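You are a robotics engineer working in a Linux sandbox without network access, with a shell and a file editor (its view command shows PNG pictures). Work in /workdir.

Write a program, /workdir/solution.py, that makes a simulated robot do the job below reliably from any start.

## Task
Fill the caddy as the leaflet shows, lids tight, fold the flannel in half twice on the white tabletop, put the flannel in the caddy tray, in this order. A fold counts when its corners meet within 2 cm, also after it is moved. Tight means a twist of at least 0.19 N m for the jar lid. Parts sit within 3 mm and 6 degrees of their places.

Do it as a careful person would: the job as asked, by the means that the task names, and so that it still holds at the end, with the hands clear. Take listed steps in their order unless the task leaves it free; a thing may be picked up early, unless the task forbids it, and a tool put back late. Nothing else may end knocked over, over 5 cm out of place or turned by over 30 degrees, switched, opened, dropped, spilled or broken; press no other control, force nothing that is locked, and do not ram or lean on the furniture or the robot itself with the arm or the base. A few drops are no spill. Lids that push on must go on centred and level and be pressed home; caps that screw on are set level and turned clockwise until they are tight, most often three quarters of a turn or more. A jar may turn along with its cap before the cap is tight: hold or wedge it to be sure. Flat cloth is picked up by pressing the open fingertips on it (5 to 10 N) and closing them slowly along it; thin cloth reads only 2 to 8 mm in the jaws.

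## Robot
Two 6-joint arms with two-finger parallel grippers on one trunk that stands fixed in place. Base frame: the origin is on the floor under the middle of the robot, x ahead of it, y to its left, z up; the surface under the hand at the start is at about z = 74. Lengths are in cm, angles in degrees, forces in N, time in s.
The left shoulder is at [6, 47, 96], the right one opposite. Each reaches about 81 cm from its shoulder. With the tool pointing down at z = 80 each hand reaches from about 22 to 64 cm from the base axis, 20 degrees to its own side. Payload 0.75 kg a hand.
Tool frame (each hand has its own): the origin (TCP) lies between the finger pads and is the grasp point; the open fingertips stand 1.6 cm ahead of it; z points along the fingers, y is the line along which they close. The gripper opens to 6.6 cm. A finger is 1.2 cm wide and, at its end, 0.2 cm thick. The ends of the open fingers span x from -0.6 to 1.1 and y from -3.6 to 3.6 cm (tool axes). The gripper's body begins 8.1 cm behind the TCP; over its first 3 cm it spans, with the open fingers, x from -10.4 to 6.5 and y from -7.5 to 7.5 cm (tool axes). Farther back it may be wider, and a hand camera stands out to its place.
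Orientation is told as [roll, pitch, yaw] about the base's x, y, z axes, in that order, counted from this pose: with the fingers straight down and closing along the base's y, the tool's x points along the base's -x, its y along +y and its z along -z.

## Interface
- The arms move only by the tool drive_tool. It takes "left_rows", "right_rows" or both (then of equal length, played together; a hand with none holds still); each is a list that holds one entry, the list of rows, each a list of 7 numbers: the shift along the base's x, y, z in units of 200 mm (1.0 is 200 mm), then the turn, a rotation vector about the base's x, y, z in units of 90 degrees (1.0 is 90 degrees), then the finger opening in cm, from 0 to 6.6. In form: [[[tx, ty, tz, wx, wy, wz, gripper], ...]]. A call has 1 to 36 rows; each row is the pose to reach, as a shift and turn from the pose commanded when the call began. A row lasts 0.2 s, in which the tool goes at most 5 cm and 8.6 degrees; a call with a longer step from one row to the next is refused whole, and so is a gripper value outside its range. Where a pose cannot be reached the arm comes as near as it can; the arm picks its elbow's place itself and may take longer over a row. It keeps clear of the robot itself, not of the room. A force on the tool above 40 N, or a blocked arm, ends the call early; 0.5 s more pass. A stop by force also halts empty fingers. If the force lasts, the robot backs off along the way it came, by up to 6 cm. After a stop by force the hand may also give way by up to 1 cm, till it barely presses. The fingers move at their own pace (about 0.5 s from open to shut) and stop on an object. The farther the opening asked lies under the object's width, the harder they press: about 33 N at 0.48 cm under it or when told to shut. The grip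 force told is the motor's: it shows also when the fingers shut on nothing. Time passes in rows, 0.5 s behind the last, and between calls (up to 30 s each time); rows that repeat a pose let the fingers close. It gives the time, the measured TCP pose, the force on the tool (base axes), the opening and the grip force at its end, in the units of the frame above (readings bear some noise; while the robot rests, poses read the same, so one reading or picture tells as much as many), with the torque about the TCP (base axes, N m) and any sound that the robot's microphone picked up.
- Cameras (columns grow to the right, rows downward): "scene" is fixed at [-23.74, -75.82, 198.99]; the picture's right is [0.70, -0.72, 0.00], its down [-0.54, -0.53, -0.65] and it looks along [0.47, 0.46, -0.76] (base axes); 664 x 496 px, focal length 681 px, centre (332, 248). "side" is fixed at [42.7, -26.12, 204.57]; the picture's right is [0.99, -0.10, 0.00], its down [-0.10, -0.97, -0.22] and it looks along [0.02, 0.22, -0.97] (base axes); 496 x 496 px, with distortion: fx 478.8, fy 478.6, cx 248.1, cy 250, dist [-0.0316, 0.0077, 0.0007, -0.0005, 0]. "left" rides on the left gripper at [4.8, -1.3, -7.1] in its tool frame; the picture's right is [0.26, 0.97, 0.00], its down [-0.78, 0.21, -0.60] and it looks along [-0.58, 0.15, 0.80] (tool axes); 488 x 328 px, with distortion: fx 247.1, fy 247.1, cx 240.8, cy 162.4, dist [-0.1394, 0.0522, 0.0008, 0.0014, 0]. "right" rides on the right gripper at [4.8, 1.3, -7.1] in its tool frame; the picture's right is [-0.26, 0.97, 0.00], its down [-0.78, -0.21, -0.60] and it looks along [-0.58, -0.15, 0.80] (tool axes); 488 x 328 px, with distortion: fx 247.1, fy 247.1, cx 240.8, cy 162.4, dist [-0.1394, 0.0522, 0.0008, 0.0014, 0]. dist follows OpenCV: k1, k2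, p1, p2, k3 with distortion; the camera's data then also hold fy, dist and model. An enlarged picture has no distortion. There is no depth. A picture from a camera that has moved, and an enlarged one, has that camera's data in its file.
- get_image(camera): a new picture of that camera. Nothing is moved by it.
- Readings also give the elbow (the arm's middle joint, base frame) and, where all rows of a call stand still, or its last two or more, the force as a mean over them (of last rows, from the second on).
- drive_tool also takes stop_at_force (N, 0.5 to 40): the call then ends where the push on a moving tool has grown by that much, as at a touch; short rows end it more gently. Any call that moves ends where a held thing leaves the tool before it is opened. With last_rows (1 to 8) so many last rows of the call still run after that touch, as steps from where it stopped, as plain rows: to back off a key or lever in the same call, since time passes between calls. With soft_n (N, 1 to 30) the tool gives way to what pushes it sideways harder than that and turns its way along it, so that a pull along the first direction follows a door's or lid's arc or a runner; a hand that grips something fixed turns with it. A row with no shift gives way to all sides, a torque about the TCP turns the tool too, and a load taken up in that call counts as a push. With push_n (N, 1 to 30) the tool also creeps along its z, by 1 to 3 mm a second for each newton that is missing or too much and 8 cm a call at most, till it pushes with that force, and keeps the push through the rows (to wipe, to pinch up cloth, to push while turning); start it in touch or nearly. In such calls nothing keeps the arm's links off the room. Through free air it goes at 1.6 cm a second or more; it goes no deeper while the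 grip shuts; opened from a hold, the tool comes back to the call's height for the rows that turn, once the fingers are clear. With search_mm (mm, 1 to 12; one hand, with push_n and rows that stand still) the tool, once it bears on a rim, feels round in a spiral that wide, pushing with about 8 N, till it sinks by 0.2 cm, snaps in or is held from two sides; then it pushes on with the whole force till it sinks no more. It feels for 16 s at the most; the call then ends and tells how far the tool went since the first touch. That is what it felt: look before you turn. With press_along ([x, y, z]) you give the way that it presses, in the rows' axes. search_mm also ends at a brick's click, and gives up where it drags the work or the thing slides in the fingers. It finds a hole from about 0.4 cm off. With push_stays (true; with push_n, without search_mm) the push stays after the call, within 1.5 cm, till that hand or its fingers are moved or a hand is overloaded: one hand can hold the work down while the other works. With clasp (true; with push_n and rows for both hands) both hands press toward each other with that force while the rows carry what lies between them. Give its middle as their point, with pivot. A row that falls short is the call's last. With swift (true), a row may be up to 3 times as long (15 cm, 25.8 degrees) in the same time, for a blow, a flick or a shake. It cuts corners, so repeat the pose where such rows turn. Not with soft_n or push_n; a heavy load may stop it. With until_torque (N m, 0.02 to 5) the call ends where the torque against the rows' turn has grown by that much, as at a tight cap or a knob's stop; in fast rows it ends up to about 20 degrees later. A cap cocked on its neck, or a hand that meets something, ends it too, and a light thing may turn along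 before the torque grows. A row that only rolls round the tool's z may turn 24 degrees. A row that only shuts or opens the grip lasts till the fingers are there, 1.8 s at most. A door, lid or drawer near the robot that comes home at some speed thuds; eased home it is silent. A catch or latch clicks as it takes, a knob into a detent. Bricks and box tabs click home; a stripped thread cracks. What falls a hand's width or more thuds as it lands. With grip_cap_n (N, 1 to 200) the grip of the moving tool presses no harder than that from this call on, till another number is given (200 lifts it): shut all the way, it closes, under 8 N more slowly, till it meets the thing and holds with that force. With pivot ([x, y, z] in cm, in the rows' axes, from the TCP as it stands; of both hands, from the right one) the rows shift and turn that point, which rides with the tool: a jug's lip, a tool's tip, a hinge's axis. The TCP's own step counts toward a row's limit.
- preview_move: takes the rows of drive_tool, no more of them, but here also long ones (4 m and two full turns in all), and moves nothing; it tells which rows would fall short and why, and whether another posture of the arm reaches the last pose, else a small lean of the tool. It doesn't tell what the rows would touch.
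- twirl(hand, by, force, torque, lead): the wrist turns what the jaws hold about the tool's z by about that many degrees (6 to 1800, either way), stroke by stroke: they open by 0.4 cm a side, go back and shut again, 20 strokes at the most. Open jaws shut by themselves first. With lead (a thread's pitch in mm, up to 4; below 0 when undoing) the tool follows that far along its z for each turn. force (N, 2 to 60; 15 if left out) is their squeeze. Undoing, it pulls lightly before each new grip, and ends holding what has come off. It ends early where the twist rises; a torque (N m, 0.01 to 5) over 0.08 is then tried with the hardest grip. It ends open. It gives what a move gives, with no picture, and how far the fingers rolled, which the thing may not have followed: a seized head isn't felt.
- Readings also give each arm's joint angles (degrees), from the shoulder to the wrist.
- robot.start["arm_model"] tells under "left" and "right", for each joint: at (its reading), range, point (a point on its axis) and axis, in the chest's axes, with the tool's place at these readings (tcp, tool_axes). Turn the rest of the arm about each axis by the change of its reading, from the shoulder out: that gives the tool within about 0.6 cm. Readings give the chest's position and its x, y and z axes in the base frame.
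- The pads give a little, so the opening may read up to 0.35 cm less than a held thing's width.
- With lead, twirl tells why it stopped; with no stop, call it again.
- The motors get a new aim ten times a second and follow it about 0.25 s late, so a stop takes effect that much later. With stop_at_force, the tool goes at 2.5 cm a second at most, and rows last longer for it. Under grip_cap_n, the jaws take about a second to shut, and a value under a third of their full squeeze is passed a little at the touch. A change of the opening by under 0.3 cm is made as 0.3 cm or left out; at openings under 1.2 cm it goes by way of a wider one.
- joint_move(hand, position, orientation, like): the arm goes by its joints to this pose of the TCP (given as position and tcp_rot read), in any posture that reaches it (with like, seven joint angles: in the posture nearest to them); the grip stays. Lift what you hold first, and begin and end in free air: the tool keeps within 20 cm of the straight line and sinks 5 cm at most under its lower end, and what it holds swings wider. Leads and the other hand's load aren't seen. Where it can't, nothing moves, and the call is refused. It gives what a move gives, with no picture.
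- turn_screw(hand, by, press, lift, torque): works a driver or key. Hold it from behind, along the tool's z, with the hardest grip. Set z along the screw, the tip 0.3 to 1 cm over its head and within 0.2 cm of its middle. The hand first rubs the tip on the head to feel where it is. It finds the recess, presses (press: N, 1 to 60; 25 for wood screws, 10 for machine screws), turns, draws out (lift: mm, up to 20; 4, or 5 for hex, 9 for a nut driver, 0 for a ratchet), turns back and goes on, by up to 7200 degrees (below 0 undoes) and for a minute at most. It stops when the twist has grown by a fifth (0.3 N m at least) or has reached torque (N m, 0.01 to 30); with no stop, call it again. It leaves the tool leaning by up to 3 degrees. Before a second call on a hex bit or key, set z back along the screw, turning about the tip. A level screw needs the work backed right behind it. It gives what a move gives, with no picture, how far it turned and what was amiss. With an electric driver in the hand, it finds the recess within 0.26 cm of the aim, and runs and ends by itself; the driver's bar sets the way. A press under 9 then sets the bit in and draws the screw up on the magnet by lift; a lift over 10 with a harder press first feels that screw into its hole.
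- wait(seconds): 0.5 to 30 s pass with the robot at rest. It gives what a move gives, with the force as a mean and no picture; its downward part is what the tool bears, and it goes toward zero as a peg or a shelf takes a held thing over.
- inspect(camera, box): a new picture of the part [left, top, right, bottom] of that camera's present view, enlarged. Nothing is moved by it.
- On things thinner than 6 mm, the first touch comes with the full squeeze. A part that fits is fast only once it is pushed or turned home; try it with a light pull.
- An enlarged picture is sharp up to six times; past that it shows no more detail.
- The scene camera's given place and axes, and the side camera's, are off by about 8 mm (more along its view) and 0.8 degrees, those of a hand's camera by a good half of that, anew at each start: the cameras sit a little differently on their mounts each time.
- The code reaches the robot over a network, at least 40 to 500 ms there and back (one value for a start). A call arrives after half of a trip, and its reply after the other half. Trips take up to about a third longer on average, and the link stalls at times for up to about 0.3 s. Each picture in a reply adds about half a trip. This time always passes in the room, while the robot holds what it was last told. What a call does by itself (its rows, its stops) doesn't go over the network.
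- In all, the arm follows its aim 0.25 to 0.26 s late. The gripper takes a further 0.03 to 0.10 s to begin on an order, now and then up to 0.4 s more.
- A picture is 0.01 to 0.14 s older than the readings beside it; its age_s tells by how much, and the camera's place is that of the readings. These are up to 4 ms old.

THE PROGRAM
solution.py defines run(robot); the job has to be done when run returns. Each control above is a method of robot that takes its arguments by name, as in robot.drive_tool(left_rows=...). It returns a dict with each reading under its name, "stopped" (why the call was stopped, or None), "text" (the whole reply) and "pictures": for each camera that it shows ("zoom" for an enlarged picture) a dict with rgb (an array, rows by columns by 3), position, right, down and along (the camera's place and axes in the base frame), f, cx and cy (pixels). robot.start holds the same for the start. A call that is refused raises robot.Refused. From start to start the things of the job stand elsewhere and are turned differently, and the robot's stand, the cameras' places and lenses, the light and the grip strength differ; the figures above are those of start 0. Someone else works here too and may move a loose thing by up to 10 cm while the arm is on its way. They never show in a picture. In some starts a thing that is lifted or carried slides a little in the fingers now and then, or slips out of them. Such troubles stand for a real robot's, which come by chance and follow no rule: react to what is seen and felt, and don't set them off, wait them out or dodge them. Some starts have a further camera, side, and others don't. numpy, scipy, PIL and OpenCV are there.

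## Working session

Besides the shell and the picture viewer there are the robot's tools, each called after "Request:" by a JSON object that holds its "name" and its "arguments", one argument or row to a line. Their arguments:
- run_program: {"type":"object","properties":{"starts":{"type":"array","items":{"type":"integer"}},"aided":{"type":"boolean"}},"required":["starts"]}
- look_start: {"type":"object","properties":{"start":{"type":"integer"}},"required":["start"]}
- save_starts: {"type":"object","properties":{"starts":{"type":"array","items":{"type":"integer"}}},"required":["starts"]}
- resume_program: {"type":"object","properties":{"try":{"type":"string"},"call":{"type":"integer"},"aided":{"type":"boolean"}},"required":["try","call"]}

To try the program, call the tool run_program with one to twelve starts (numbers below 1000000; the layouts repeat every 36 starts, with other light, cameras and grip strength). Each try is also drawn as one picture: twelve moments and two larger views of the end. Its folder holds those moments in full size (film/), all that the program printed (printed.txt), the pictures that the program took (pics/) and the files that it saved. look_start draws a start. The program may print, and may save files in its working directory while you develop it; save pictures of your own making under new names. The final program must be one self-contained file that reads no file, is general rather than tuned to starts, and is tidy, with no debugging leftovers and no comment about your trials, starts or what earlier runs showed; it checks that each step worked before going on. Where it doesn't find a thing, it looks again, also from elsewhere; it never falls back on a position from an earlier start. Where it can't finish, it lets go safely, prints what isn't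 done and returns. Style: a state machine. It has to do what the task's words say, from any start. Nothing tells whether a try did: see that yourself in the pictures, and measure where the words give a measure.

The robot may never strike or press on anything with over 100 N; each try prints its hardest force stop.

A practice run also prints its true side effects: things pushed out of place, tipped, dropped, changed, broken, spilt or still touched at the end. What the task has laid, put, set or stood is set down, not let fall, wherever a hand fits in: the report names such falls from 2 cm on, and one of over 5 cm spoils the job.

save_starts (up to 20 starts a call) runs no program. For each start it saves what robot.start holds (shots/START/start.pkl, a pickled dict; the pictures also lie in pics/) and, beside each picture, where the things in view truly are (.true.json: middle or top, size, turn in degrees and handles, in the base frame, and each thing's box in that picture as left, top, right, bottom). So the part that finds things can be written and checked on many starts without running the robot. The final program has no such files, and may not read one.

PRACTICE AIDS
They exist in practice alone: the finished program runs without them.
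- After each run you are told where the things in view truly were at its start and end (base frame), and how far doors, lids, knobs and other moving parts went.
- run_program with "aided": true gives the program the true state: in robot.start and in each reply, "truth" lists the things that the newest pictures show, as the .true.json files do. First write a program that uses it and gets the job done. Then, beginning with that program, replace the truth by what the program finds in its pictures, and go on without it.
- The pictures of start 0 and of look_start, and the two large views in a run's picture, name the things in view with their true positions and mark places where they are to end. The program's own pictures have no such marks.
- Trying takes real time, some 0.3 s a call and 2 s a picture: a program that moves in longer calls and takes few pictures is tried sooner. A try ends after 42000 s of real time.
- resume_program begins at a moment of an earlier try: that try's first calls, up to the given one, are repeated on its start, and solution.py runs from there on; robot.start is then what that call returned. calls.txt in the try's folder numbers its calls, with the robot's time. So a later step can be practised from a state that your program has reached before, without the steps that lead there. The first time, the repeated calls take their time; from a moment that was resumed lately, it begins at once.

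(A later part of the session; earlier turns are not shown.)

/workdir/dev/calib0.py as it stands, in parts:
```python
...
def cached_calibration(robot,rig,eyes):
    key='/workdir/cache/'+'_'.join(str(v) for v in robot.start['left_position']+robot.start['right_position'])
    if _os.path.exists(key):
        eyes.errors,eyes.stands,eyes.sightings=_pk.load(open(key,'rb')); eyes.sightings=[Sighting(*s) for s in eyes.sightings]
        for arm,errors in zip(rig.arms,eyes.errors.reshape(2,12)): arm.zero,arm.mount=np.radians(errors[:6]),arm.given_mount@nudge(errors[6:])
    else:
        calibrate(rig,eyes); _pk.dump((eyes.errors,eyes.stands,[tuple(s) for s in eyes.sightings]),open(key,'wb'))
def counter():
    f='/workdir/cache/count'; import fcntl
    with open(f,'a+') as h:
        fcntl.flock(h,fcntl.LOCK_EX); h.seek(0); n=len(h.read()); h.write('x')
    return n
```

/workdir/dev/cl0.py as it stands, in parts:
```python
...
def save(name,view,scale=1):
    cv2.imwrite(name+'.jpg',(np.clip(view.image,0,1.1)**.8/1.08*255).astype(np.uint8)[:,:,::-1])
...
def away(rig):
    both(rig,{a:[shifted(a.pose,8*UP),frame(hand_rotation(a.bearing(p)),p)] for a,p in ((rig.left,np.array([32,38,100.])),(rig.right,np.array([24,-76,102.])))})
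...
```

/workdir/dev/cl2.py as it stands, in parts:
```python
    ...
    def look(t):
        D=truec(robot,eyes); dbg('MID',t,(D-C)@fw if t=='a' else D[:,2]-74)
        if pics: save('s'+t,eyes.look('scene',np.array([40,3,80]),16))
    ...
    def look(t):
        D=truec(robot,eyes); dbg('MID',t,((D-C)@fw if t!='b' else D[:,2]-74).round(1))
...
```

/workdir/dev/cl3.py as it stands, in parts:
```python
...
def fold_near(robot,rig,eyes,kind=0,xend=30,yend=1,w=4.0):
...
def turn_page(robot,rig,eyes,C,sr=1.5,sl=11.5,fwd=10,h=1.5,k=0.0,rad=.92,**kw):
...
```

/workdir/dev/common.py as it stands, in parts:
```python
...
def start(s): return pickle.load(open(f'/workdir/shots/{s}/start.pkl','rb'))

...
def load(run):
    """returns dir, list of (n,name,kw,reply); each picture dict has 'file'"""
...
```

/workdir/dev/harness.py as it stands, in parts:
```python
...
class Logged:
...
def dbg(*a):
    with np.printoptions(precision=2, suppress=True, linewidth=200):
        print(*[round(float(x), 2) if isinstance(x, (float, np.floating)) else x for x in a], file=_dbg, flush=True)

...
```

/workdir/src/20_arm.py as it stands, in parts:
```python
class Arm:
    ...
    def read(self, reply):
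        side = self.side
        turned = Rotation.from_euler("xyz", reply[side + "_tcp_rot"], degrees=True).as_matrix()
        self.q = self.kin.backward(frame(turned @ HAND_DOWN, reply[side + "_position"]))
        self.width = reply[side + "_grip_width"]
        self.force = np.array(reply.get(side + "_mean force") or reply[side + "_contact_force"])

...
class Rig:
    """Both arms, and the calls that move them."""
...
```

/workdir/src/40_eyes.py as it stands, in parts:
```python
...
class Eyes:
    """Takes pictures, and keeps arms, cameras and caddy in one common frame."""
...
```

```bash
cd /workdir; cat dev/harness.py dev/calib0.py dev/cl0.py dev/cl3.py dev/exp24.py dev/common.py dev/mock.py dev/dry.py dev/mk.sh dev/sum.sh; sed -n 1,45p dev/cl2.py
```

```text
# ---- development harness (never part of the final program) ----
import pickle as _pk, time as _tm, os as _os
class Logged:
    def __init__(self, robot):
        self._r = robot; self.start = robot.start; self.Refused = robot.Refused
        self.n = 0; self.truth = {}
        self._f = open('log.pkl', 'wb')
        self._put('start', {}, robot.start)
    def _put(self, name, kw, r):
        d = {k: v for k, v in r.items() if k != 'pictures'}
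        d['pictures'] = {c: {k: v for k, v in p.items() if k != 'rgb'} for c, p in r.get('pictures', {}).items()}
        for t in r.get('truth') or []: self.truth[t['name']] = t
        _pk.dump((self.n, name, kw, d), self._f); self._f.flush()
    def __getattr__(self, name):
        fn = getattr(self._r, name)
        def call(**kw):
            self.n += 1
            try: r = fn(**kw)
            except self.Refused as e:
                self._put(name, kw, {'refused': str(e)}); raise
            self._put(name, kw, r)
            return r
        return call
_dbg = open('debug.txt', 'w')
def dbg(*a):
    with np.printoptions(precision=2, suppress=True, linewidth=200):
        print(*[round(float(x), 2) if isinstance(x, (float, np.floating)) else x for x in a], file=_dbg, flush=True)

def run(robot):
    import traceback
    try: main(robot)
    except Exception: dbg('CRASH',traceback.format_exc()[-700:])
def park(rig,arm):
    p=(24,-76,102) if arm.side=='right' else (32,42,104); p=np.array(p,float)
    rig.move(arm,frame(hand_rotation(arm.bearing(p)),p),pace=4.5)
def calibrate(rig,eyes,sides=('left','right')):
    park(rig,rig.right)
    sc,pose=search_caddy(eyes.look('scene')); dbg('caddy',sc,table_values(pose)); eyes.stands.append(table_values(pose))
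    for arm in rig.arms:
        if arm.side not in sides: continue
        for k,pose in enumerate(calibration_poses(arm,eyes.caddy,8)):
            rig.move(arm,pose,pace=4.5); v=eyes.look(arm.side,carry(eyes.caddy,[0,0,2]),21+(5 if k<2 else 0))
            fit=sight_caddy(v,eyes.caddy,9 if k<2 else 5)
            if fit.support>.5 and fit.count>60: eyes.note(arm,v,fit); r=eyes.adjust()
            dbg(arm.side,k,arm.place,fit.support,fit.count,r.max(),eyes.stands[-1])
        if arm is rig.left: park(rig,arm)
    dbg(r); dbg(eyes.errors.reshape(2,12))
def cached_calibration(robot,rig,eyes):
    key='/workdir/cache/'+'_'.join(str(v) for v in robot.start['left_position']+robot.start['right_position'])
    if _os.path.exists(key):
        eyes.errors,eyes.stands,eyes.sightings=_pk.load(open(key,'rb')); eyes.sightings=[Sighting(*s) for s in eyes.sightings]
        for arm,errors in zip(rig.arms,eyes.errors.reshape(2,12)): arm.zero,arm.mount=np.radians(errors[:6]),arm.given_mount@nudge(errors[6:])
    else:
        calibrate(rig,eyes); _pk.dump((eyes.errors,eyes.stands,[tuple(s) for s in eyes.sightings]),open(key,'wb'))
def counter():
    f='/workdir/cache/count'; import fcntl
    with open(f,'a+') as h:
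        fcntl.flock(h,fcntl.LOCK_EX); h.seek(0); n=len(h.read()); h.write('x')
    return n
def edge_at(view,p,inward):
    s=np.arange(-4,4,.05); P=at_height(p,74.1)+s[:,None]*inward
    m=sample(view.material('purple'),view.project(P))>.5
    return P[np.argmax(m)]
def tip_pose(R,p):
    low=max((R@np.array([x,0,1.6]))[2]*-1 for x in (-.6,.6))
    o=np.array(p,float)-R@np.array([0,0,1.6]); o[2]=p[2]+low
    return frame(R,o)
COMPL=np.radians([0.14,0.14,0.11,0.42,0.40,0.4])
def pressed(arm,q,force):
    return q+COMPL*arm.kin.torques(q,-force*UP,carry(arm.pose_at(q),[0,0,1.6]))
def save(name,view,scale=1):
    cv2.imwrite(name+'.jpg',(np.clip(view.image,0,1.1)**.8/1.08*255).astype(np.uint8)[:,:,::-1])
def corners_true(robot,eyes):
    T=robot.truth; c=T['caddy']; M=eyes.caddy@inverse(table_pose(*c['centre'][:2],c['yaw']))
    return carry(M,T['flannel']['own_corners'])
def both(rig,goals,pace=3.5,grip=None):
    rig.follow({a:a.route(g if isinstance(g,list) else [g],pace) for a,g in goals.items()},None if grip is None else {a:grip for a in goals})
def press_on(rig,paths,F):
    cmd={a:[pressed(a,c,F) for c in a.commands(p)] for a,p in paths.items()}
    s=rig.play(cmd)
    if s: dbg('STOP',s)
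def pinch(rig,spec,w,F=7):
    both(rig,{a:[tip_pose(R,g+5*UP),tip_pose(R,g+1.5*UP)] for a,(R,g) in spec.items()},grip=w)
    both(rig,{a:tip_pose(R,g+.3*UP) for a,(R,g) in spec.items()},pace=1)
    press_on(rig,{a:a.line(tip_pose(R,g),1.0) for a,(R,g) in spec.items()},F)
    dbg('pressed',*[a.place-tip_pose(*spec[a])[:3,3] for a in spec],*[a.force for a in spec])
    s=rig.play({a:[a.q+a.lag]*9 for a in spec},{a:np.linspace(w,0,7)[1:] for a in spec}); dbg('width',s,*[a.width for a in spec])
def arc(a,b,h,n):
    t=np.linspace(0,1,n+1)[1:]; s=(1-np.cos(np.pi*t))/2
    return a+(b-a)*s[:,None]+h*(1-np.abs(2*s-1)**1.5)[:,None]*UP
def shot(robot,eyes,name,at,r=22):
    save(name+'_a',eyes.look('scene',at,r)); C=corners_true(robot,eyes); dbg(name,C.ravel(),robot.truth['flannel'].get('lies_open')); return C
def away(rig):
    both(rig,{a:[shifted(a.pose,8*UP),frame(hand_rotation(a.bearing(p)),p)] for a,p in ((rig.left,np.array([32,38,100.])),(rig.right,np.array([24,-76,102.])))})
def drag(robot,rig,eyes,x=23.9,y=1.0):
    L,Rr=rig.left,rig.right; eyes.look('scene'); C=corners_true(robot,eyes)
    lean=math.radians(10); RS={L:hand_rotation(-math.pi/2,lean),Rr:hand_rotation(math.pi/2,lean)}
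    along=unit(at_height(C[0]-C[1],0)); inward=np.cross(along,UP); W=28.8
    a={L:at_height(C[0]+3*inward-2.5*along,74.2),Rr:at_height(C[1]+3*inward+2.5*along,74.2)}
    b={L:np.array([x+3,y+W/2-2.5,74.2]),Rr:np.array([x+3,y+2.5-W/2,74.2])}
    both(rig,{k:[tip_pose(RS[k],a[k]+12*UP),tip_pose(RS[k],a[k]+1*UP)] for k in a},grip=2.0)
    press_on(rig,{k:k.line(tip_pose(RS[k],a[k]),1.0) for k in a},5)
    press_on(rig,{k:[k.joints_for(tip_pose(RS[k],p)) for p in np.linspace(a[k],b[k],14)] for k in a},5)
    both(rig,{k:tip_pose(RS[k],b[k]+3*UP) for k in a},1.5)
    eyes.look('scene'); return corners_true(robot,eyes)
def pinch2(rig,spec,w,F=7,out=.7,still=1.0):
    """spec: arm -> (R, edge point, outward)"""
    g={a:at_height(e+(out-w/2)*o,74.15) for a,(R,e,o) in spec.items()}; RS={a:spec[a][0] for a in spec}
    both(rig,{a:[tip_pose(RS[a],g[a]+6*UP),tip_pose(RS[a],g[a]+1.8*UP)] for a in spec},grip=w)
    both(rig,{a:tip_pose(RS[a],g[a]+.5*UP) for a in spec},pace=1)
    press_on(rig,{a:a.line(tip_pose(RS[a],g[a]),1.0) for a in spec},F)
    n=8; end={a:g[a]-still*w/2*spec[a][2] for a in spec}
    cmd={a:[pressed(a,c,F) for c in a.commands([a.joints_for(tip_pose(RS[a],p)) for p in np.linspace(g[a],end[a],n+1)[1:]])] for a in spec}
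    s=rig.play({a:c+c[-1:]*2 for a,c in cmd.items()},{a:np.linspace(w,0,n+1)[1:] for a in spec})
    if s: press_on(rig,{a:a.line(tip_pose(RS[a],end[a]),1.0,least=4) for a in spec},F)
    dbg('width',(s or '')[:40],*[a.width for a in spec],*[carry(a.pose,[0,0,1.6])-end[a] for a in spec])
    return end
def peek(robot,eyes,name,at,r=15):
    save(name,eyes.look('side' if 'side' in eyes.fixed else 'scene',at,r)); eyes.look('scene'); C=corners_true(robot,eyes); dbg(name,C.ravel(),robot.truth['flannel'].get('lies_open')); return C
def spread(C): return max(length(a-b) for a in C for b in C)
def pinch3(rig,spec,w,F=7,z=74.15,n=8):
    """spec: arm -> (R, centre point)"""
    g={a:at_height(spec[a][1],z) for a in spec}; RS={a:spec[a][0] for a in spec}
    both(rig,{a:[tip_pose(RS[a],g[a]+6*UP),tip_pose(RS[a],g[a]+2.2*UP)] for a in spec},grip=w)
    both(rig,{a:tip_pose(RS[a],g[a]+.7*UP) for a in spec},pace=1)
    press_on(rig,{a:a.line(tip_pose(RS[a],g[a]),1.0) for a in spec},F); z0=[a.place-tip_pose(RS[a],g[a])[:3,3] for a in spec]
    s=rig.play({a:[a.q+a.lag]*(n+3) for a in spec},{a:np.linspace(w,0,n+1)[1:] for a in spec})
    if s: press_on(rig,{a:a.line(tip_pose(RS[a],g[a]),1.0,least=4) for a in spec},F)
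    dbg('width',(s or '')[:40],*[a.width for a in spec],*z0,*[a.place-tip_pose(RS[a],g[a])[:3,3] for a in spec])
    return g
def lay_path(end,d,hang,run,h,n=22):
    """tips' path that ends at end (+h) after running along d"""
    u=np.linspace(0,1,n)[:,None]
    return end-run*d*(1-u)+UP*(h+(hang-h)*np.sqrt(np.clip(1-u**2,0,1))*.5+(hang-h)*(1-u)*.5)
def tips(rig,RS,P): rig.follow({k:[k.joints_for(tip_pose(RS[k],p)) for p in P[k]] for k in P})
CELL=1.485
def expect(C,O=None): pass
def tips_of(arm,pose=None):
    return carry(arm.pose if pose is None else pose,[[0,s*(arm.width/2+.1),1.6] for s in (-1,1)])
def level(rig,arm,R,g,F=4):
    h=[]; rig.move(arm,tip_pose(R,g+5*UP),grip=6.6)
    for k,s in enumerate((-1,1)):
        P=shifted(tip_pose(R@rot_x(s*math.radians(4)),g),.24*UP)
        rig.move(arm,shifted(P,1.0*UP),pace=1.2); press_on(rig,{arm:arm.line(P,.4,least=4)},F); h.append(tips_of(arm)[k,2]); rig.move(arm,shifted(arm.pose,1.2*UP),pace=1.2)
    return R@rot_x((h[0]-h[1])/6.8),np.mean(h),math.degrees((h[0]-h[1])/6.8)
def ridge(rig,arm,R,g,w,F,step=.35,fade=None):
    rig.move(arm,tip_pose(R,g+3.5*UP),grip=w); rig.move(arm,tip_pose(R,g+.6*UP),pace=1.2); rig.settle(arm,tip_pose(R,g+.5*UP),1.6,.07,2)
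    cs=arm.commands(arm.line(tip_pose(R,g),.4,least=3)); rig.play({arm:[pressed(arm,c,F) for c in cs]}); c=cs[-1]; off=tip(arm)-g
    ws=np.linspace(w,0,int(w/step)+1)[1:]; Fs=[F if fade is None else np.interp(x,[w-3.1,w-2.3],[fade,F]) for x in ws]
    if rig.play({arm:[pressed(arm,c,f) for f in Fs+Fs[-1:]*2]},{arm:ws}): rig.play({arm:[pressed(arm,c,Fs[-1])]*5},{arm:0})
    return off
def stretch(rig,C,by=.8):
    L,Rr=rig.left,rig.right; along=unit(at_height(C[3]+C[0]-C[2]-C[1],0))
def fold_one(robot,rig,eyes,xend=41,yend=0,w=4.0):
    L,Rr=rig.left,rig.right
    C=drag(robot,rig,eyes,27); lean=math.radians(14); along=unit(at_height(C[3]+C[0]-C[2]-C[1],0))
    both(rig,{k:shifted(k.pose,6*UP) for k in rig.arms})
    e={L:(C[3]+C[0])/2-3.3*along,Rr:(C[2]+C[1])/2+3.3*along}; RS={L:hand_rotation(heading(-along),lean),Rr:hand_rotation(heading(along),lean)}
    both(rig,{k:[tip_pose(RS[k],e[k]+10*UP)] for k in e}); a=pinch3(rig,{k:(RS[k],e[k]) for k in e},w,7)
    RS={L:hand_rotation(-math.pi/2,lean),Rr:hand_rotation(math.pi/2,lean)}; half=11.55+.1
    both(rig,{k:tip_pose(RS[k],a[k]+16*UP) for k in e},1.5)
    P={k:taut(np.array([xend,yend+s*half,74.15]),X,18,14,.7) for k,s in ((L,1),(Rr,-1))}
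    both(rig,{k:tip_pose(RS[k],P[k][0]+2*UP) for k in e},1.5); tips(rig,RS,P)
    rig.play({k:[k.q+k.lag]*4 for k in a},{k:[1,2,3,4] for k in a})
    both(rig,{k:shifted(k.pose,4*UP+X) for k in a},1.5); away(rig)
    expect([[xend-13.5,yend+s*14.8,74] for s in (1,-1,-1,1)]); C=truec(robot,eyes); dbg('GAP1',(C[3]-C[0]).round(1)[:2],(C[2]-C[1]).round(1)[:2],'len',length(C[0]-C[1]),length(C[3]-C[2])); return C
def jaw_pose(R0,inner,o,w,tilt):
    """inner fingertip's low corner at inner; the outer finger lies toward o, lower by tilt"""
    R=turn(np.cross(UP,o)*tilt)@R0; s=np.sign(R[:,1]@o)
    c=min(([x,-s*(w/2+.1),1.6] for x in (-.6,.6)),key=lambda c:(R@c)[2]); mid=R@np.array([0,c[1],1.6])
    return frame(R,np.array([inner[0]-mid[0],inner[1]-mid[1],inner[2]-(R@c)[2]]))
def low_tip(arm,o):
    P=arm.pose; s=np.sign(P[:3,1]@o); return carry(P,[[x,s*(arm.width/2+.1),1.6] for x in (-.6,.6)])[:,2].min()
def hem(robot,eyes,rig,arm,R0,e,o,w=4.4,d=3.4,F=7,gap=0.0,top=9,touch=True,t=.23,name=None):
    inner=at_height(e-d*o,74+t); zo=74.0; rig.move(arm,jaw_pose(R0,inner+4*UP,o,w,0),grip=w)
    if touch:
        h=[]
        for tilt,side,z in ((0,-o,74+t),(.1,o,74+.1*(w+.2))):
            P=jaw_pose(R0,at_height(inner,z),o,w,tilt); rig.move(arm,shifted(P,1.1*UP),pace=1.2); press_on(rig,{arm:arm.line(P,.4,least=4)},4); h.append(low_tip(arm,side)); rig.move(arm,shifted(arm.pose,.8*UP),pace=1.2)
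        inner[2],zo=h
    def P(x): return jaw_pose(R0,inner,o,x,min(math.radians(top),math.atan((inner[2]-zo-gap)/(x+.2))))
    rig.move(arm,shifted(P(w),.7*UP),pace=1.2); rig.settle(arm,shifted(P(w),.6*UP),1.6,.07,2); press_on(rig,{arm:arm.line(P(w),.4,least=4)},F)
    log=['t%.2f'%(inner[2]-zo),'g%.2f/%.2f'%(low_tip(arm,-o)-inner[2],low_tip(arm,o)-zo)]
    ws=np.linspace(w,0,int(w/.35)+1)[1:]; cs=[pressed(arm,c,F) for c in arm.commands([arm.joints_for(P(x)) for x in ws])]
    if rig.play({arm:cs+cs[-1:]*2},{arm:ws}): log.append('stop'); rig.play({arm:cs[-1:]*5},{arm:0})
    log.append('W%.2f'%arm.width)
    if name: save(name,eyes.look(arm.side,carry(arm.pose,[0,0,.6]),4))
    return log
def curl(robot,rig,eyes,C,kind,side=1.6):
    L,Rr=rig.left,rig.right; along=unit(at_height(C[3]+C[0]-C[2]-C[1],0)); fw=np.cross(along,UP)
    spec={k:(hand_rotation(heading(fw),math.radians(6)),c+side*fw-s*along*{1:1.3,2:2*CELL}[kind]) for k,c,s in ((L,C[0],1),(Rr,C[1],-1))}
    both(rig,{k:tip_pose(R,g+8*UP) for k,(R,g) in spec.items()}); pinch3(rig,spec,4.0,6)
    rig.play({k:[k.q+k.lag]*5 for k in spec}); both(rig,{k:shifted(k.pose,.8*UP) for k in spec},1); rig.play({k:[k.q+k.lag]*4 for k in spec},{k:[1,2,3,4] for k in spec}); both(rig,{k:shifted(k.pose,7*UP) for k in spec})
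def fold_near(robot,rig,eyes,kind=0,xend=30,yend=1,w=4.0):
    L,Rr=rig.left,rig.right
    C=drag(robot,rig,eyes,27); lean=math.radians(14); both(rig,{k:shifted(k.pose,6*UP) for k in rig.arms})
    if kind:
        curl(robot,rig,eyes,C,kind); D=truec(robot,eyes); dbg('CURL',(D-C)[:2].round(1).tolist())
        fw=unit(at_height(np.cross(D[3]-D[2],UP),0)); C=D.copy(); C[0]=D[3]-29.7*fw; C[1]=D[2]-29.7*fw
    along=unit(at_height(C[3]+C[0]-C[2]-C[1],0))
    e={L:(C[3]+C[0])/2-3.3*along,Rr:(C[2]+C[1])/2+3.3*along}; RS={L:hand_rotation(heading(-along),lean),Rr:hand_rotation(heading(along),lean)}
    both(rig,{k:[tip_pose(RS[k],e[k]+10*UP)] for k in e}); a=pinch3(rig,{k:(RS[k],e[k]) for k in e},w,7)
    RS={L:hand_rotation(-math.pi/2,lean),Rr:hand_rotation(math.pi/2,lean)}; half=11.55+.1
    both(rig,{k:tip_pose(RS[k],a[k]+16*UP) for k in e},1.5)
    P={k:taut(np.array([xend,yend+s*half,74.15]),-X,18,14,.7) for k,s in ((L,1),(Rr,-1))}
    both(rig,{k:tip_pose(RS[k],P[k][0]+2*UP) for k in e},1.5); tips(rig,RS,P)
    rig.play({k:[k.q+k.lag]*4 for k in a},{k:[1,2,3,4] for k in a})
    both(rig,{k:shifted(k.pose,7*UP-X) for k in a},1.5)
    expect([[xend+13.5,yend+s*14.8,74] for s in (1,-1,-1,1)]); C=truec(robot,eyes); along=unit(at_height(C[3]+C[0]-C[2]-C[1],0)); G=np.array([C[3]-C[0],C[2]-C[1]]).round(1).tolist()
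    rotate_strip(rig,C.mean(0)-7*np.cross(along,UP),heading(along),np.array([35.7,2.5,74]),0); away(rig)
    C=truec(robot,eyes); dbg('GAP1',G,'z',(C[:,2]-74).round(1)); return C
def turn_page(robot,rig,eyes,C,sr=1.5,sl=11.5,fwd=10,h=1.5,k=0.0,rad=.92,**kw):
    L,Rr=rig.left,rig.right; fw=unit(at_height(C[3]+C[0]-C[2]-C[1],0)); lf=np.cross(UP,fw); lean=math.radians(19)
    far=C[[0,3]]; e=far.mean(0)+fw*(max(far@fw)-far.mean(0)@fw); e=e+lf*(max(far@lf)-e@lf)
    RS={L:hand_rotation(heading(lf),lean,heading(-lf)),Rr:hand_rotation(heading(-lf),lean,heading(lf))}; d=kw.get('d',3.4)
    rig.move(Rr,tip_pose(RS[Rr],e+sr*lf-2*fw+9*UP)); log=hem(robot,eyes,rig,Rr,RS[Rr],e+sr*lf,fw,name='r',**kw); D=truec(robot,eyes)[[0,3]]-tip(Rr)
    log.append(np.stack([D@fw,D[:,2]],1).round(1).tolist())
    rig.move(Rr,shifted(Rr.pose,.4*UP),pace=1)
    rig.move(L,tip_pose(RS[L],e+sl*lf-2*fw+9*UP)); log+=hem(robot,eyes,rig,L,RS[L],e+sl*lf,fw,name='l',d=3.4)
    both(rig,{a:tip_at(turn(np.cross(fw,UP)*math.radians(12))@RS[a],tip(a)+6*fw+1.5*UP) for a in rig.arms},1.2); expect(C+6*fw); C=truec(robot,eyes)
    A={a:tip(a) for a in rig.arms}; R0={a:a.pose[:3,:3] for a in rig.arms}; R1={a:turn(np.cross(fw,UP)*math.radians(fwd))@hand_rotation(heading(s*lf),math.radians(17),heading(-s*lf)) for a,s in ((L,1),(Rr,-1))}
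    def targets(D): return {a:at_height(D[[1,2]].mean(0)+s*lf+(d+k)*fw,74+h) for a,s in ((L,sl),(Rr,sr))}
    B=targets(C); us=np.linspace(0,1,25)[1:]
    def pose(a,u):
        r=length((B[a]-A[a])[:2])/2; p=A[a]+(B[a]+1.5*fw+1.5*UP-A[a])*(1-math.cos(math.pi*u))/2+rad*r*math.sin(math.pi*u)*UP
        return tip_at(turn(turn_of(R1[a]@R0[a].T)*min(1,1.5*u))@R0[a],p)
    rig.follow({a:[a.joints_for(pose(a,u)) for u in us[:8]] for a in rig.arms}); D=truec(robot,eyes); log.append(length(D[[0,3]]-tip(Rr)).round(1))
    rig.follow({a:[a.joints_for(pose(a,u)) for u in us[8:]] for a in rig.arms}); D=truec(robot,eyes); B=targets(D); log.append('slid%.1f'%((D-C)[1]@fw))
    both(rig,{a:tip_at(R1[a],B[a]) for a in B},1.0); D=truec(robot,eyes); log.append('slid%.1f'%((D-C)[1]@fw))
    rig.play({a:[a.q+a.lag]*5 for a in B},{a:[1.2,2.4,3.6,4.8,4.8] for a in B})
    both(rig,{a:shifted(a.pose,-7*a.pose[:3,2]+1*fw) for a in B},1.5); away(rig)
    expect([C[1]]*4,[C[1],C[1]+14.8*fw,C[1]+14.8*(fw+lf),C[1]+14.8*lf]); G=truec(robot,eyes); save('s1',eyes.look('scene',C[1]+7*(fw+lf),12))
    dbg('PAGE',*log); dbg('FOLD2',report(G,fw,lf),'z1',G[1,2]-74,'SPREAD',spread(G)); return G
VS=[(0,dict()),(1,dict(touch=False,gap=.1,w=5,d=3.6)),(2,dict(touch=False,gap=.1,w=6,d=4.8)),(0,dict(gap=.02,top=6,w=4.2,d=3.3))]
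def main(robot):
    robot=Logged(robot); n=counter(); rig=Rig(robot); eyes=Eyes(rig); cached_calibration(robot,rig,eyes); kind,kw=VS[n%4]; dbg('VAR',n,kind)
    C=fold_near(robot,rig,eyes,kind); save('s0',eyes.look('scene',np.array([41,2,74]),18)); turn_page(robot,rig,eyes,C,**kw)
import json,glob,pickle,numpy as np,cv2
def truth(s):
    T={}
    for f in glob.glob(f'/workdir/shots/{s}/pics/*.true.json'):
        for t in json.load(open(f))['things']: T[t['name']]=t
    return T
def start(s): return pickle.load(open(f'/workdir/shots/{s}/start.pkl','rb'))

import os
def load(run):
    """returns dir, list of (n,name,kw,reply); each picture dict has 'file'"""
    d=sorted(glob.glob(f'/workdir/runs/{run}'))[0] if not str(run).startswith('/') else run
    L=[]
    with open(d+'/log.pkl','rb') as f:
        while True:
            try: L.append(pickle.load(f))
            except (EOFError,pickle.UnpicklingError): break
    files=sorted(glob.glob(d+'/pics/*.png'),key=lambda f:int(os.path.basename(f).split('_')[0]))
    by={}
    for f in files: by.setdefault(os.path.basename(f)[:-4].split('_')[1],[]).append(f)
    for e in L:
        for c,p in e[3].get('pictures',{}).items():
            if by.get(c): p['file']=by[c].pop(0)
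    return d,L
def picture(e,cam=None):
    r=e[3]; cam=cam or list(r['pictures'])[0]
    p=dict(r['pictures'][cam]); p['rgb']=cv2.imread(p['file'])[:,:,::-1].copy()
    return p
def truths(L):
    T={}
    for e in L:
        for t in e[3].get('truth') or []: T[t['name']]=t
    return T
"""kinematics-only stand-in for the robot: catches reach and row errors offline"""
import sys,os,math,numpy as np,importlib.util
sys.path.insert(0,'/workdir/dev'); import common
from scipy.spatial.transform import Rotation as Ro
def module(path='/workdir/solution.py'):
    os.makedirs('/tmp/mock',exist_ok=True); os.chdir('/tmp/mock')
    sp=importlib.util.spec_from_file_location('sol',path); S=importlib.util.module_from_spec(sp); sys.modules['sol']=S; sp.loader.exec_module(S); return S
class Mock:
    class Refused(Exception): pass
    def __init__(self,S,n=33):
        self.S=S; self.start=common.start(n); self.rig=S.Rig(self); self.P={a.side:a.pose for a in self.rig.arms}; self.g={'left':6.6,'right':6.6}; self.worst={}
    def reply(self,text=''):
        r={'stopped':None,'text':text,'pictures':{}}
        for s,P in self.P.items():
            r[s+'_position']=list(P[:3,3]); r[s+'_tcp_rot']=list(Ro.from_matrix(P[:3,:3]@self.S.HAND_DOWN.T).as_euler('xyz',degrees=True)); r[s+'_grip_width']=self.g[s]; r[s+'_contact_force']=[0,0,0]
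        return r
    def drive_tool(self,**kw):
        S=self.S
        for a in self.rig.arms:
            rows=kw.get(a.side+'_rows')
            if not rows: continue
            base=self.P[a.side]
            for r in rows[0]:
                P=S.frame(S.turn(np.array(r[3:6])*math.pi/2)@base[:3,:3],base[:3,3]+20*np.array(r[:3])); q=a.kin.backward(P)
                if np.any(q<a.kin.low) or np.any(q>a.kin.high) or q[2]<math.radians(24): print('REACH',a.side,P[:3,3].round(1),np.degrees(q).round())
            self.P[a.side]=P; self.g[a.side]=r[6]
        return self.reply()
import sys; sys.path.insert(0,'/workdir/dev')
from mock import *
import inspect
S=module(); T=common.truth(33); N=int(sys.argv[1]) if len(sys.argv)>1 else 1
for n in range(N):
    m=Mock(S); m.truth=T; S.Logged=lambda r:r; S.counter=lambda:n; S.save=lambda *a:None; S.dbg=lambda *a:None
    st={'C':np.array(common.truth(33)['flannel']['own_corners'])}
    def cal(r,rig,eyes): eyes.M=np.eye(4); eyes.look=lambda *a,**k:None
    S.cached_calibration=cal; S.truec=S.corners_true=lambda r,e:st['C'].copy()
    if n==0: orig={k:getattr(S,k) for k in ('drag','hang_fold','rotate_strip','page','page2','hang2') if hasattr(S,k)}
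    def drag(r,rig,e,x=23.9,y=1.0):
        orig['drag'](r,rig,e,x,y); st['C']=np.array([[x,y+14.5,74],[x,y-14.5,74],[x+29.7,y-14.5,74],[x+29.7,y+14.5,74]],float); return st['C'].copy()
    def hf(rig,e,RS,w,F,end,d,*a,**k):
        orig['hang_fold'](rig,e,RS,w,F,end,d,*a,**k); x=end[0]-13.5*d[0]; st['C']=np.array([[x,end[1]+s*14.8,74] for s in (1,-1,-1,1)],float)
    def rs(rig,m0,h0,m1,h1,*a):
        orig['rotate_strip'](rig,m0,h0,m1,h1,*a); st['C']=(st['C']-m0)@S.rot_z(h1-h0).T+m1
    def wrap_page(name):
        def pg(r,rig,e,C,*a,**k):
            orig[name](r,rig,e,C,*a,**k); u=S.unit(C[0]-C[1]); f=np.cross(u,S.UP)*k.get('hand',1); st['C']=np.array([C[1]]*4)
            T['flannel']['corners']=[C[1],C[1]+14.8*u,C[1]+14.8*(u+f),C[1]+14.8*f]; return st['C'].copy()
        return pg
    def h2(rig,e,RS,w,F,end,d,*a,**k):
        orig['hang2'](rig,e,RS,w,F,end,d,*a,**k); x=end[0]-13.5*d[0]
        if 'seq' in k:
            c=np.array([x,end[1]-7.4,74]); st['C']=np.array([c]*4); T['flannel']['corners']=[c,c+14.8*d,c+14.8*(d+S.Y),c+14.8*S.Y]
        else: st['C']=np.array([[x,end[1]+s*14.8,74] for s in (1,-1,-1,1)],float)
    def ex(C,O=None):
        st['C']=np.array(C,float)
        if O is not None: T['flannel']['corners']=O
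    S.expect=ex
    S.hang2=h2
    S.drag,S.hang_fold,S.rotate_strip=drag,hf,rs
    for k in ('page','page2'):
        if k in orig: setattr(S,k,wrap_page(k))
    S.main(m); print('dry',n,'done')
#!/bin/bash
cd /workdir; rm -f cache/count; cat src/*.py dev/harness.py dev/calib0.py dev/cl0.py dev/cl1.py dev/cl2.py dev/cl3.py "$@" > solution.py; python3 -m py_compile solution.py && echo ok
#!/bin/bash
# usage: sum.sh RUN pattern
cd /workdir; for d in $(ls -d runs/$1_*); do echo -n "${d#runs/*start}: "; grep -E "$2" $d/debug.txt | tr -s ' ' | tr '\n' '|' | sed "s/'//g"; echo; done | sort -k3 -n
def rotate_strip(rig,m0,h0,m1,h1,half=9):
    L,Rr=rig.left,rig.right
    def poses(u,up=0):
        m=at_height(m0+(m1-m0)*u,74.1+up); h=h0+(h1-h0)*u; ax=toward(h); r={}
        for k,s in ((L,1),(Rr,-1)):
            p=m+s*(half+.35*u)*ax
            r[k]=tip_pose(hand_rotation(h-(math.pi/2 if s>0 else 0),math.radians(18)),p)
        return r
    both(rig,{k:[poses(0,10)[k],poses(0,1.5)[k]] for k in rig.arms},grip=1.5)
    press_on(rig,{k:k.line(poses(0)[k],.8) for k in rig.arms},4)
    press_on(rig,{k:[k.joints_for(poses(u)[k]) for u in np.linspace(0,1,20)] for k in rig.arms},4)
    both(rig,{k:[poses(1,3)[k],poses(1,10)[k]] for k in rig.arms},2)
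def two_folds(robot,rig,eyes,sr=2.0,w=4.2,F=7,off1=0,off2=0,pics=False):
    L,Rr=rig.left,rig.right
    C=drag(robot,rig,eyes,27); lean=math.radians(14); along=unit(at_height(C[3]+C[0]-C[2]-C[1],0))
    both(rig,{k:shifted(k.pose,6*UP) for k in rig.arms})
    hang_fold(rig,{L:(C[3]+C[0])/2-3.3*along+off1*X,Rr:(C[2]+C[1])/2+3.3*along+off1*X},{L:hand_rotation(heading(-along),lean),Rr:hand_rotation(heading(along),lean)},4.2,7,np.array([32,3,0]),-X,RS2={L:hand_rotation(-math.pi/2,lean),Rr:hand_rotation(math.pi/2,lean)})
    both(rig,{k:shifted(k.pose,6*UP) for k in rig.arms})
    C=truec(robot,eyes); dbg('GAP1',(C[3]-C[0])[:2],(C[2]-C[1])[:2]); along=unit(at_height(C[3]+C[0]-C[2]-C[1],0))
    rotate_strip(rig,C.mean(0)-7*np.cross(along,UP),heading(along),np.array([40,5,74]),0); away(rig)
    C=truec(robot,eyes); dbg('GAP1r',(C[3]-C[0])[:2],(C[2]-C[1])[:2]); save('s0',eyes.look('scene',np.array([40,3,74]),18))
    fw=unit(at_height(C[3]+C[0]-C[2]-C[1],0)); lf=np.cross(UP,fw); lean=math.radians(22)
    def look(t):
        D=truec(robot,eyes); dbg('MID',t,(D-C)@fw if t=='a' else D[:,2]-74)
        if pics: save('s'+t,eyes.look('scene',np.array([40,3,80]),16))
    m=C.mean(0)+off2*fw
    hang_fold(rig,{L:m+11.5*lf,Rr:m+sr*lf},{L:hand_rotation(heading(lf),lean,heading(-lf)),Rr:hand_rotation(heading(-lf),lean,heading(lf))},w,F,np.array([43,3,0]),X,74.25,.9,look=look)
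    away(rig); C=truec(robot,eyes); save('s1',eyes.look('scene',np.array([37,4,74]),12)); dbg('FOLD2',report(C,Y,X),'SPREAD',spread(C))
def carry3(robot,rig,eyes,kind,pos=0,w=4.4,tilt=6,F=7,gap=.7):
    A=rig.right; C=truec(robot,eyes); O=carry(eyes.M,robot.truth['flannel']['corners']); m=at_height(O.mean(0),74); u=unit(at_height(O[length(O-C.mean(0)).argmin()]-m,0))
    o1,o2=rot_z(math.pi/4)@u,rot_z(-math.pi/4)@u
    d,s={'spine':(-o2,o1),'o1':(o1,o2),'o2':(o2,o1),'s1':(-o1,o2)}[kind]
    e=m+pos*s; e=e+d*(max(O@d)-e@d)
    log=edge_grab(rig,eyes,A,e,d,w,w-gap,F,tilt,name='c'); a=tip(A); p0=A.pose; R=p0[:3,:3]; off=at_height(a-m,0); v=unit(off); H=length(off)+10
    P=lay_path(a,v,length(off),H,0)[::-1]; P[:,2]=np.maximum(P[:,2],a[2]); rig.follow({A:[A.joints_for(tip_at(R,p)) for p in P]})
    D=truec(robot,eyes); hang=D-tip(A); save('c2',eyes.look('scene',tip(A)-7*UP,13))
    T=robot.truth['caddy']; cad=eyes.M@table_pose(*T['centre'][:2],T['yaw']); tray=carry(cad,[0,4.6,.95])
    rot=rot_z(min((wrap(heading(t)-heading(d)) for t in (cad[:3,0],-cad[:3,0],cad[:3,1])),key=abs)); off=rot@off; end=tray+off+1.0*UP; v=unit(off)
    R=rot@R; P=lay_path(end,v,length(off)+7.5,H-1,0)
    rig.move(A,shifted(A.pose,3*UP),frame(R,at_height(P[0],A.place[2]+3)),pace=2.5); rig.move(A,tip_at(R,P[0]),pace=1.5); rig.follow({A:[A.joints_for(tip_at(R,p)) for p in P]}); save('c3',eyes.look('scene',tray,14))
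    rig.set_grip(A,3.5,4); rig.move(A,shifted(A.pose,5*UP+v),pace=1.5); rig.move(A,shifted(A.pose,10*UP),frame(hand_rotation(1.2),(30,10,100)))
    G=truec(robot,eyes); save('c4',eyes.look('scene',tray,14)); T=robot.truth['caddy']; cad=eyes.M@table_pose(*T['centre'][:2],T['yaw'])
    dbg('CARRY',kind,pos,*log,'hangspread',spread(D),'corners',(carry(inverse(cad),G)-[0,4.6,.95]).round(1).tolist(),'SPREAD',spread(G))
def fold_a(robot,rig,eyes,xend=42,yend=6.5,off=-.15):
    L,Rr=rig.left,rig.right
```

```bash
cd /workdir; cat > /tmp/a.py <<'E'
import sys; sys.path.insert(0,'/workdir/dev')
from common import *
d,L=load('033_start33')
for e in L[-3:]:
    print(e[0],e[1]); print(e[3].get('text','')[:1500]); print('----')
E
python3 /tmp/a.py; sed -n 1,40p dev/cl1.py; grep -n "def taut" -A8 dev/cl2.py
```

```text
20 drive_tool
t: 45.7
left_position: [35.76, 10.22, 75.94]
left_tcp_rot: [1.2, -18.5, -1.0]
left_contact_force: [-4.2, 3.7, 8.8]
left_moment: [0.24, 0.15, 0.1]
left_grip_width: 1.48
left_grasp_force: 0.1
left_joint angles: [57.8, 37.1, 0.0, 98.5, -26.6, 38.1, 77.1]
left_elbow: [18.2, 27.7, 116.28]
right_position: [35.45, -8.58, 75.56]
right_tcp_rot: [-1.6, -16.2, 92.3]
right_contact_force: [-3.1, -4.0, 9.0]
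right_moment: [-0.25, 0.19, 0.07]
right_grip_width: 1.48
right_grasp_force: 0.1
right_joint angles: [48.5, 37.4, 0.0, 98.3, 18.6, 32.8, -58.4]
right_elbow: [21.19, -29.8, 116.21]
left joints allow a turn about the tool's z of: [250.0, -90.0]
right joints allow a turn about the tool's z of: [230.0, -110.0]
chest position: [-0.03, -0.01, 96.0]
chest axes: [[1.0, 0.0, 0.0002], [0.0, 1.0, 0.0], [-0.0002, 0.0, 1.0]]
----
21 drive_tool
t: 49.4
left_position: [44.24, 5.91, 75.83]
left_tcp_rot: [0.4, -17.1, -71.6]
left_contact_force: [-8.8, 7.8, 6.2]
left_moment: [-0.04, -0.21, -0.04]
left_grip_width: 1.48
left_grasp_force: 0.0
left_joint angles: [44.5, 47.3, 0.0, 77.3, 11.3, 40.5, -34.8]
left_elbow: [24.59, 28.7, 112.0]
right_position: [26.51, -1.43, 75.85]
right_tcp_rot: [-1.6, -20.0, 26.5]
right_contact_force: [-2.4, -9.1, 4.1]
right_moment: [0.25, 0.05, 0.06]
right_grip_width: 1.48
right_grasp_force: 0.0
right_joint angles: [71.8, 39.4, 0.0, 94.4, -26.5, 36.0, 65.8]
right_elbow: [13.42, -24.51, 115.4]
right hand out of reach, approached as far as the arm can: row 16 (row 16: the arm would meet the robot's body; short by 0.8 cm and 4.0 degrees)
left joints allow a turn about the tool's z of: [140.0, -210.0]
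right joints allow a turn about the tool's z of: [0.0, -10.0]
chest position: [-0.02, -0.01, 96.0]
chest axes: [[1.0, 0.0, 0.0001], [0.0, 1.0, 0.0], [-0.0001, 0.0, 1.0]]
----
22 drive_tool
t: 50.2
left_position: [44.42, 5.38, 75.83]
left_tcp_rot: [-0.4, -16.4, -75.5]
left_contact_force: [-8.7, 8.0, 5.6]
left_moment: [-0.01, -0.25, 0.03]
left_grip_width: 1.48
left_grasp_force: 0.1
left_joint angles: [44.2, 49.0, 0.0, 73.6, 12.6, 44.1, -39.5]
left_elbow: [25.0, 28.49, 111.19]
right_position: [26.51, -1.41, 75.85]
right_tcp_rot: [-1.6, -20.0, 26.5]
right_contact_force: [-1.6, -8.9, 4.2]
right_moment: [0.25, 0.1, 0.03]
right_grip_width: 1.48
right_grasp_force: 0.1
right_joint angles: [71.8, 39.5, 0.0, 94.4, -26.5, 36.0, 65.8]
right_elbow: [13.42, -24.51, 115.4]
right hand out of reach, approached as far as the arm can: row 1 (row 1: the arm would meet the robot's body; short by 1.1 cm and 6.0 degrees)
left joints allow a turn about the tool's z of: [130.0, -210.0]
right joints allow a turn about the tool's z of: [0.0, -10.0]
chest position: [-0.02, -0.01, 96.0]
chest axes: [[1.0, 0.0, 0.0001], [0.0, 1.0, 0.0], [-0.0001, 0.0, 1.0]]
----
X,Y=np.eye(3)[:2]
def truec(robot,eyes):
    eyes.look('scene'); T=robot.truth
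    if not hasattr(eyes,'M'):
        c=[t for t in robot.start['truth'] if t['name']=='caddy'][0]; eyes.M=eyes.caddy@inverse(table_pose(*c['centre'][:2],c['yaw']))
    return carry(eyes.M,T['flannel']['own_corners'])
def fold1(robot,rig,eyes,xend=29,yend=2):
    L,Rr=rig.left,rig.right
    C=drag(robot,rig,eyes,27); lean=math.radians(14)
    along=unit(at_height(C[3]+C[0]-C[2]-C[1],0)); sd=4
    RS={L:hand_rotation(heading(-along),lean),Rr:hand_rotation(heading(along),lean)}
    e={L:(C[3]+C[0])/2-sd*along,Rr:(C[2]+C[1])/2+sd*along}; half=length(e[L]-e[Rr])/2
    both(rig,{k:[shifted(k.pose,6*UP),tip_pose(RS[k],e[k]+8*UP)] for k in e})
    a=pinch3(rig,{k:(RS[k],e[k]) for k in e},4.2)
    both(rig,{k:tip_pose(RS[k],a[k]+16*UP) for k in e},1.5)
    RS={L:hand_rotation(-math.pi/2,lean),Rr:hand_rotation(math.pi/2,lean)}
    P={k:lay_path(np.array([xend,yend+s*half,74.15]),-X,14,15,.7) for k,s in ((L,1),(Rr,-1))}
    both(rig,{k:tip_pose(RS[k],P[k][0]+UP) for k in e},1.5); tips(rig,RS,P)
    rig.play({k:[k.q+k.lag]*4 for k in a},{k:[1,2,3,4] for k in a})
    both(rig,{k:shifted(k.pose,4*UP-X) for k in a},1.5); away(rig)
    C=truec(robot,eyes); dbg('GAP1',C[3]-C[0],C[2]-C[1]); return C
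def pinch4(rig,eyes,arm,R,g,w,F,fade=None,step=.6,name=None,z=74.3):
    g=at_height(g,z)
    rig.move(arm,tip_pose(R,g+6*UP),tip_pose(R,g+2.2*UP),grip=w); rig.move(arm,tip_pose(R,g+.9*UP),pace=1)
    cs=arm.commands(arm.line(tip_pose(R,g),1.0)); rig.play({arm:[pressed(arm,c,F) for c in cs]}); c=cs[-1]
    log=[]; stages=[w,.66*w,.33*w,0] if name else [w,0]
    for k,(a,b) in enumerate(zip(stages,stages[1:])):
        ws=np.linspace(a,b,math.ceil((a-b)/step)+1)[1:]
        Fs=[F if fade is None else np.interp(x,[1.0,2.5],[fade,F]) for x in ws]
        s=rig.play({arm:[pressed(arm,c,f) for f in Fs+Fs[-1:]*(2 if b==0 else 0)]},{arm:ws})
        if s:
            log.append('stop%.1f'%arm.width); arm.grip=arm.width
            ws=np.linspace(arm.width,b,4)[1:]; rig.play({arm:[pressed(arm,c,Fs[-1])]*5},{arm:ws})
        log.append('%.2f/%.2f'%(arm.width,(arm.place-tip_pose(R,g)[:3,3])[2]))
        if name: save(name+str(k),eyes.look(arm.side,g+UP,5))
    dbg('PINCH',*log); return g
def fold1b(robot,rig,eyes,xend=43,yend=2):
    L,Rr=rig.left,rig.right
    C=drag(robot,rig,eyes,27); lean=math.radians(14)
    along=unit(at_height(C[3]+C[0]-C[2]-C[1],0)); sd=3.3
83:def taut(end,d,run,top,h,n=20,flat=1.5):
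84-    u=np.linspace(0,1,n)[:,None]; P=end-(flat+(run-flat)*(1-u))*d+UP*(h+(top-h)*(1-u))
85-    return np.vstack([P,end+h*UP-flat*d/2,end+h*UP])
86-def hang2(rig,e,RS,w,F,end,d,z=74.15,h=.7,RS2=None,look=None,run=22,seq=None):
87-    L,Rr=rig.left,rig.right; half=length(e[L]-e[Rr])/2
88-    both(rig,{k:[tip_pose(RS[k],e[k]+10*UP)] for k in e})
89-    if seq is None: a=pinch3(rig,{k:(RS[k],e[k]) for k in e},w,F,z)
90-    else:
91-        a=pinch3(rig,{L:(RS[L],e[L])},w,F,z); rig.move(L,tip_pose(RS[L],a[L]+seq*UP),pace=1)
```

```bash
cd /workdir
python3 - <<'E'
s=open('/workdir/dev/cl3.py').read()
s=s.replace("np.array([35.7,2.5,74]),0); away(rig)","np.array([37.0,2.5,74]),0,7); away(rig)")
open('/workdir/dev/cl3.py','w').write(s)
E
cat > dev/exp24.py <<'E'
VS=[(0,dict()),(0,dict(touch=False,gap=.1,w=5,d=3.6)),(0,dict(touch=False,gap=.1,w=6,d=4.8)),(0,dict(gap=.02,top=6,w=4.2,d=3.3))]
def main(robot):
    robot=Logged(robot); n=counter(); rig=Rig(robot); eyes=Eyes(rig); cached_calibration(robot,rig,eyes); kind,kw=VS[n%4]; dbg('VAR',n,kind)
    C=fold_near(robot,rig,eyes,kind); save('s0',eyes.look('scene',np.array([41,2,74]),18)); turn_page(robot,rig,eyes,C,**kw)
E
dev/mk.sh dev/exp24.py; python3 dev/dry.py 2 2>&1 | tail -12
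```

```text
ok
REACH right [50.8 -3.6 75.5] [ 38.  70.  32.  19.  71. 124.]
dry 0 done
dry 1 done
```

```bash
cd /workdir; python3 - <<'E'
import sys; sys.path.insert(0,'dev')
import common, numpy as np
s=common.start(33); print(np.array(s['arm_model']['right']['range']).T); print(s['arm_model']['right']['at'])
E
```

```text
[[-175. -104.    0.    2. -175. -105. -175.]
 [ 175.   70.    0.  178.  175.  126.  175.]]
[53.48, 23.55, 0.0, 68.83, 0.0, 88.63, 53.26]
```

Request:
{"name": "run_program", "arguments": {
  "starts": [33],
  "aided": true
}}

```text
start 33: the program ran to its end; ended at 74 s after 31 calls; force stops 0; side effects: none; picture: runs/034_start33/film.png
truly, at the start (base frame, cm): caddy middle [46.9, -31.0, 75.5], turned 70.0 degrees; soaking jar middle [32.6, 28.0, 76.8], turned -9.0 degrees; ring sieve middle [32.9, 40.0, 76.3], turned 20.0 degrees; silver wash bottle middle [48.6, 54.4, 78.5], turned 135.0 degrees; eye loupe middle [44.2, 34.2, 76.2], turned -122.0 degrees; ring brush middle [26.3, 32.2, 78.5], turned -59.0 degrees; jar lid middle [54.0, 41.6, 74.7], turned 42.0 degrees; bottle cap middle [50.0, 23.3, 75.0], turned -127.0 degrees; flannel middle [47.0, 6.3, 74.2], its own corners [[30.8, 19.1, 74.1], [33.7, -9.3, 74.3], [63.2, -6.6, 74.1], [60.5, 21.9, 74.1]], 97% lying open; white tabletop top [56.2, 7.5, 74.0], turned -90.0 degrees; caddy tray top [42.6, -29.5, 74.8], turned 70.0 degrees
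truly, at the end (base frame, cm): caddy middle [46.9, -31.0, 75.5], turned 70.0 degrees; soaking jar middle [32.6, 28.0, 76.8], turned -9.0 degrees; ring sieve middle [32.9, 40.0, 76.3], turned 20.0 degrees; silver wash bottle middle [48.6, 54.4, 78.5], turned 135.0 degrees; eye loupe middle [44.2, 34.2, 76.2], turned -122.0 degrees; ring brush middle [26.3, 32.2, 78.5], turned -59.0 degrees; jar lid middle [54.0, 41.6, 74.7], turned 42.0 degrees; bottle cap middle [50.0, 23.3, 75.0], turned -127.0 degrees; flannel middle [36.9, 2.3, 74.2], its own corners [[52.0, -3.8, 74.1], [22.4, -5.1, 74.1], [22.5, -5.8, 74.2], [52.1, -4.5, 74.3]], 51% lying open; white tabletop top [56.2, 7.5, 74.0], turned -90.0 degrees; caddy tray top [42.6, -29.5, 74.8], turned 70.0 degrees; leaflet middle [77.1, -4.9, 87.3], turned -91.0 degrees
```

```bash
cd /workdir; cat runs/034_start33/debug.txt; cat > /tmp/a.py <<'E'
import sys; sys.path.insert(0,'/workdir/dev')
from common import *
d,L=load(sys.argv[1])
for e in L[-int(sys.argv[2]):]:
    t=e[3].get('text','')
    print(e[0],e[1],e[3].get('stopped'),[l for l in t.split('\n') if 'position:' in l and 'chest' not in l or 'reach' in l or 'tcp_rot' in l or 'joint angles' in l], e[3].get('refused',''))
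E
cp /tmp/a.py dev/tail.py; python3 dev/tail.py 034_start33 2
```

```text
VAR 0 0
width  0.2 0.2 [-0.11  0.    0.06] [-0.1   0.08 -0.07] [ 0.05 -0.02  0.03] [ 0.25  0.18 -0.1 ]
GAP1 [[0.7, 0.1, 0.2], [0.8, 0.1, 0.1]] z [0.1 0.1 0.2 0.3]
CRASH ^^^^^^^^^^^^^^^^^
  File "solution.py", line 1303, in hem
    P=jaw_pose(R0,at_height(inner,z),o,w,tilt); rig.move(arm,shifted(P,1.1*UP),pace=1.2); press_on(rig,{arm:arm.line(P,.4,least=4)},4); h.append(low_tip(arm,side)); rig.move(arm,shifted(arm.pose,.8*UP),pace=1.2)
                                                ~~~~~~~~^^^^^^^^^^^^^^^^^^^^^^^^^^^^^^^^
  File "solution.py", line 348, in move
    self.follow({arm: arm.route(goals, pace)}, None if grip is None else {arm: grip}, touching)
    ~~~~~~~~~~~^^^^^^^^^^^^^^^^^^^^^^^^^^^^^^^^^^^^^^^^^^^^^^^^^^^^^^^^^^^^^^^^^^^^^^^^^^^^^^^^
  File "solution.py", line 342, in follow
    raise Trouble(stop)
<run_path>.Trouble: a hand is out of reach

30 drive_tool None ['left_position: [31.87, 38.34, 100.44]', 'left_tcp_rot: [1.3, 0.5, -18.9]', 'left_joint angles: [19.5, -14.7, 0.0, 116.5, -1.3, 78.9, 0.8]', 'right_position: [50.65, -2.73, 75.29]', 'right_tcp_rot: [1.3, 16.3, -87.0]', 'right_joint angles: [41.0, 67.0, 0.0, 38.1, 13.3, 64.4, 123.5]'] 
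31 drive_tool None ['left_position: [31.86, 38.34, 100.44]', 'left_tcp_rot: [1.3, 0.5, -18.9]', 'left_joint angles: [19.5, -14.8, 0.0, 116.5, -1.3, 78.9, 0.8]', 'right_position: [50.72, -2.9, 75.63]', 'right_tcp_rot: [-2.1, 16.0, -89.0]', 'right_joint angles: [40.3, 70.4, 0.0, 30.5, 14.5, 71.1, 125.2]', 'right hand out of reach, approached as far as the arm can: row 3 (row 3: joint 2 at its end (1 is at the shoulder); short by 0.4 cm and 2.0 degrees)'] 
```

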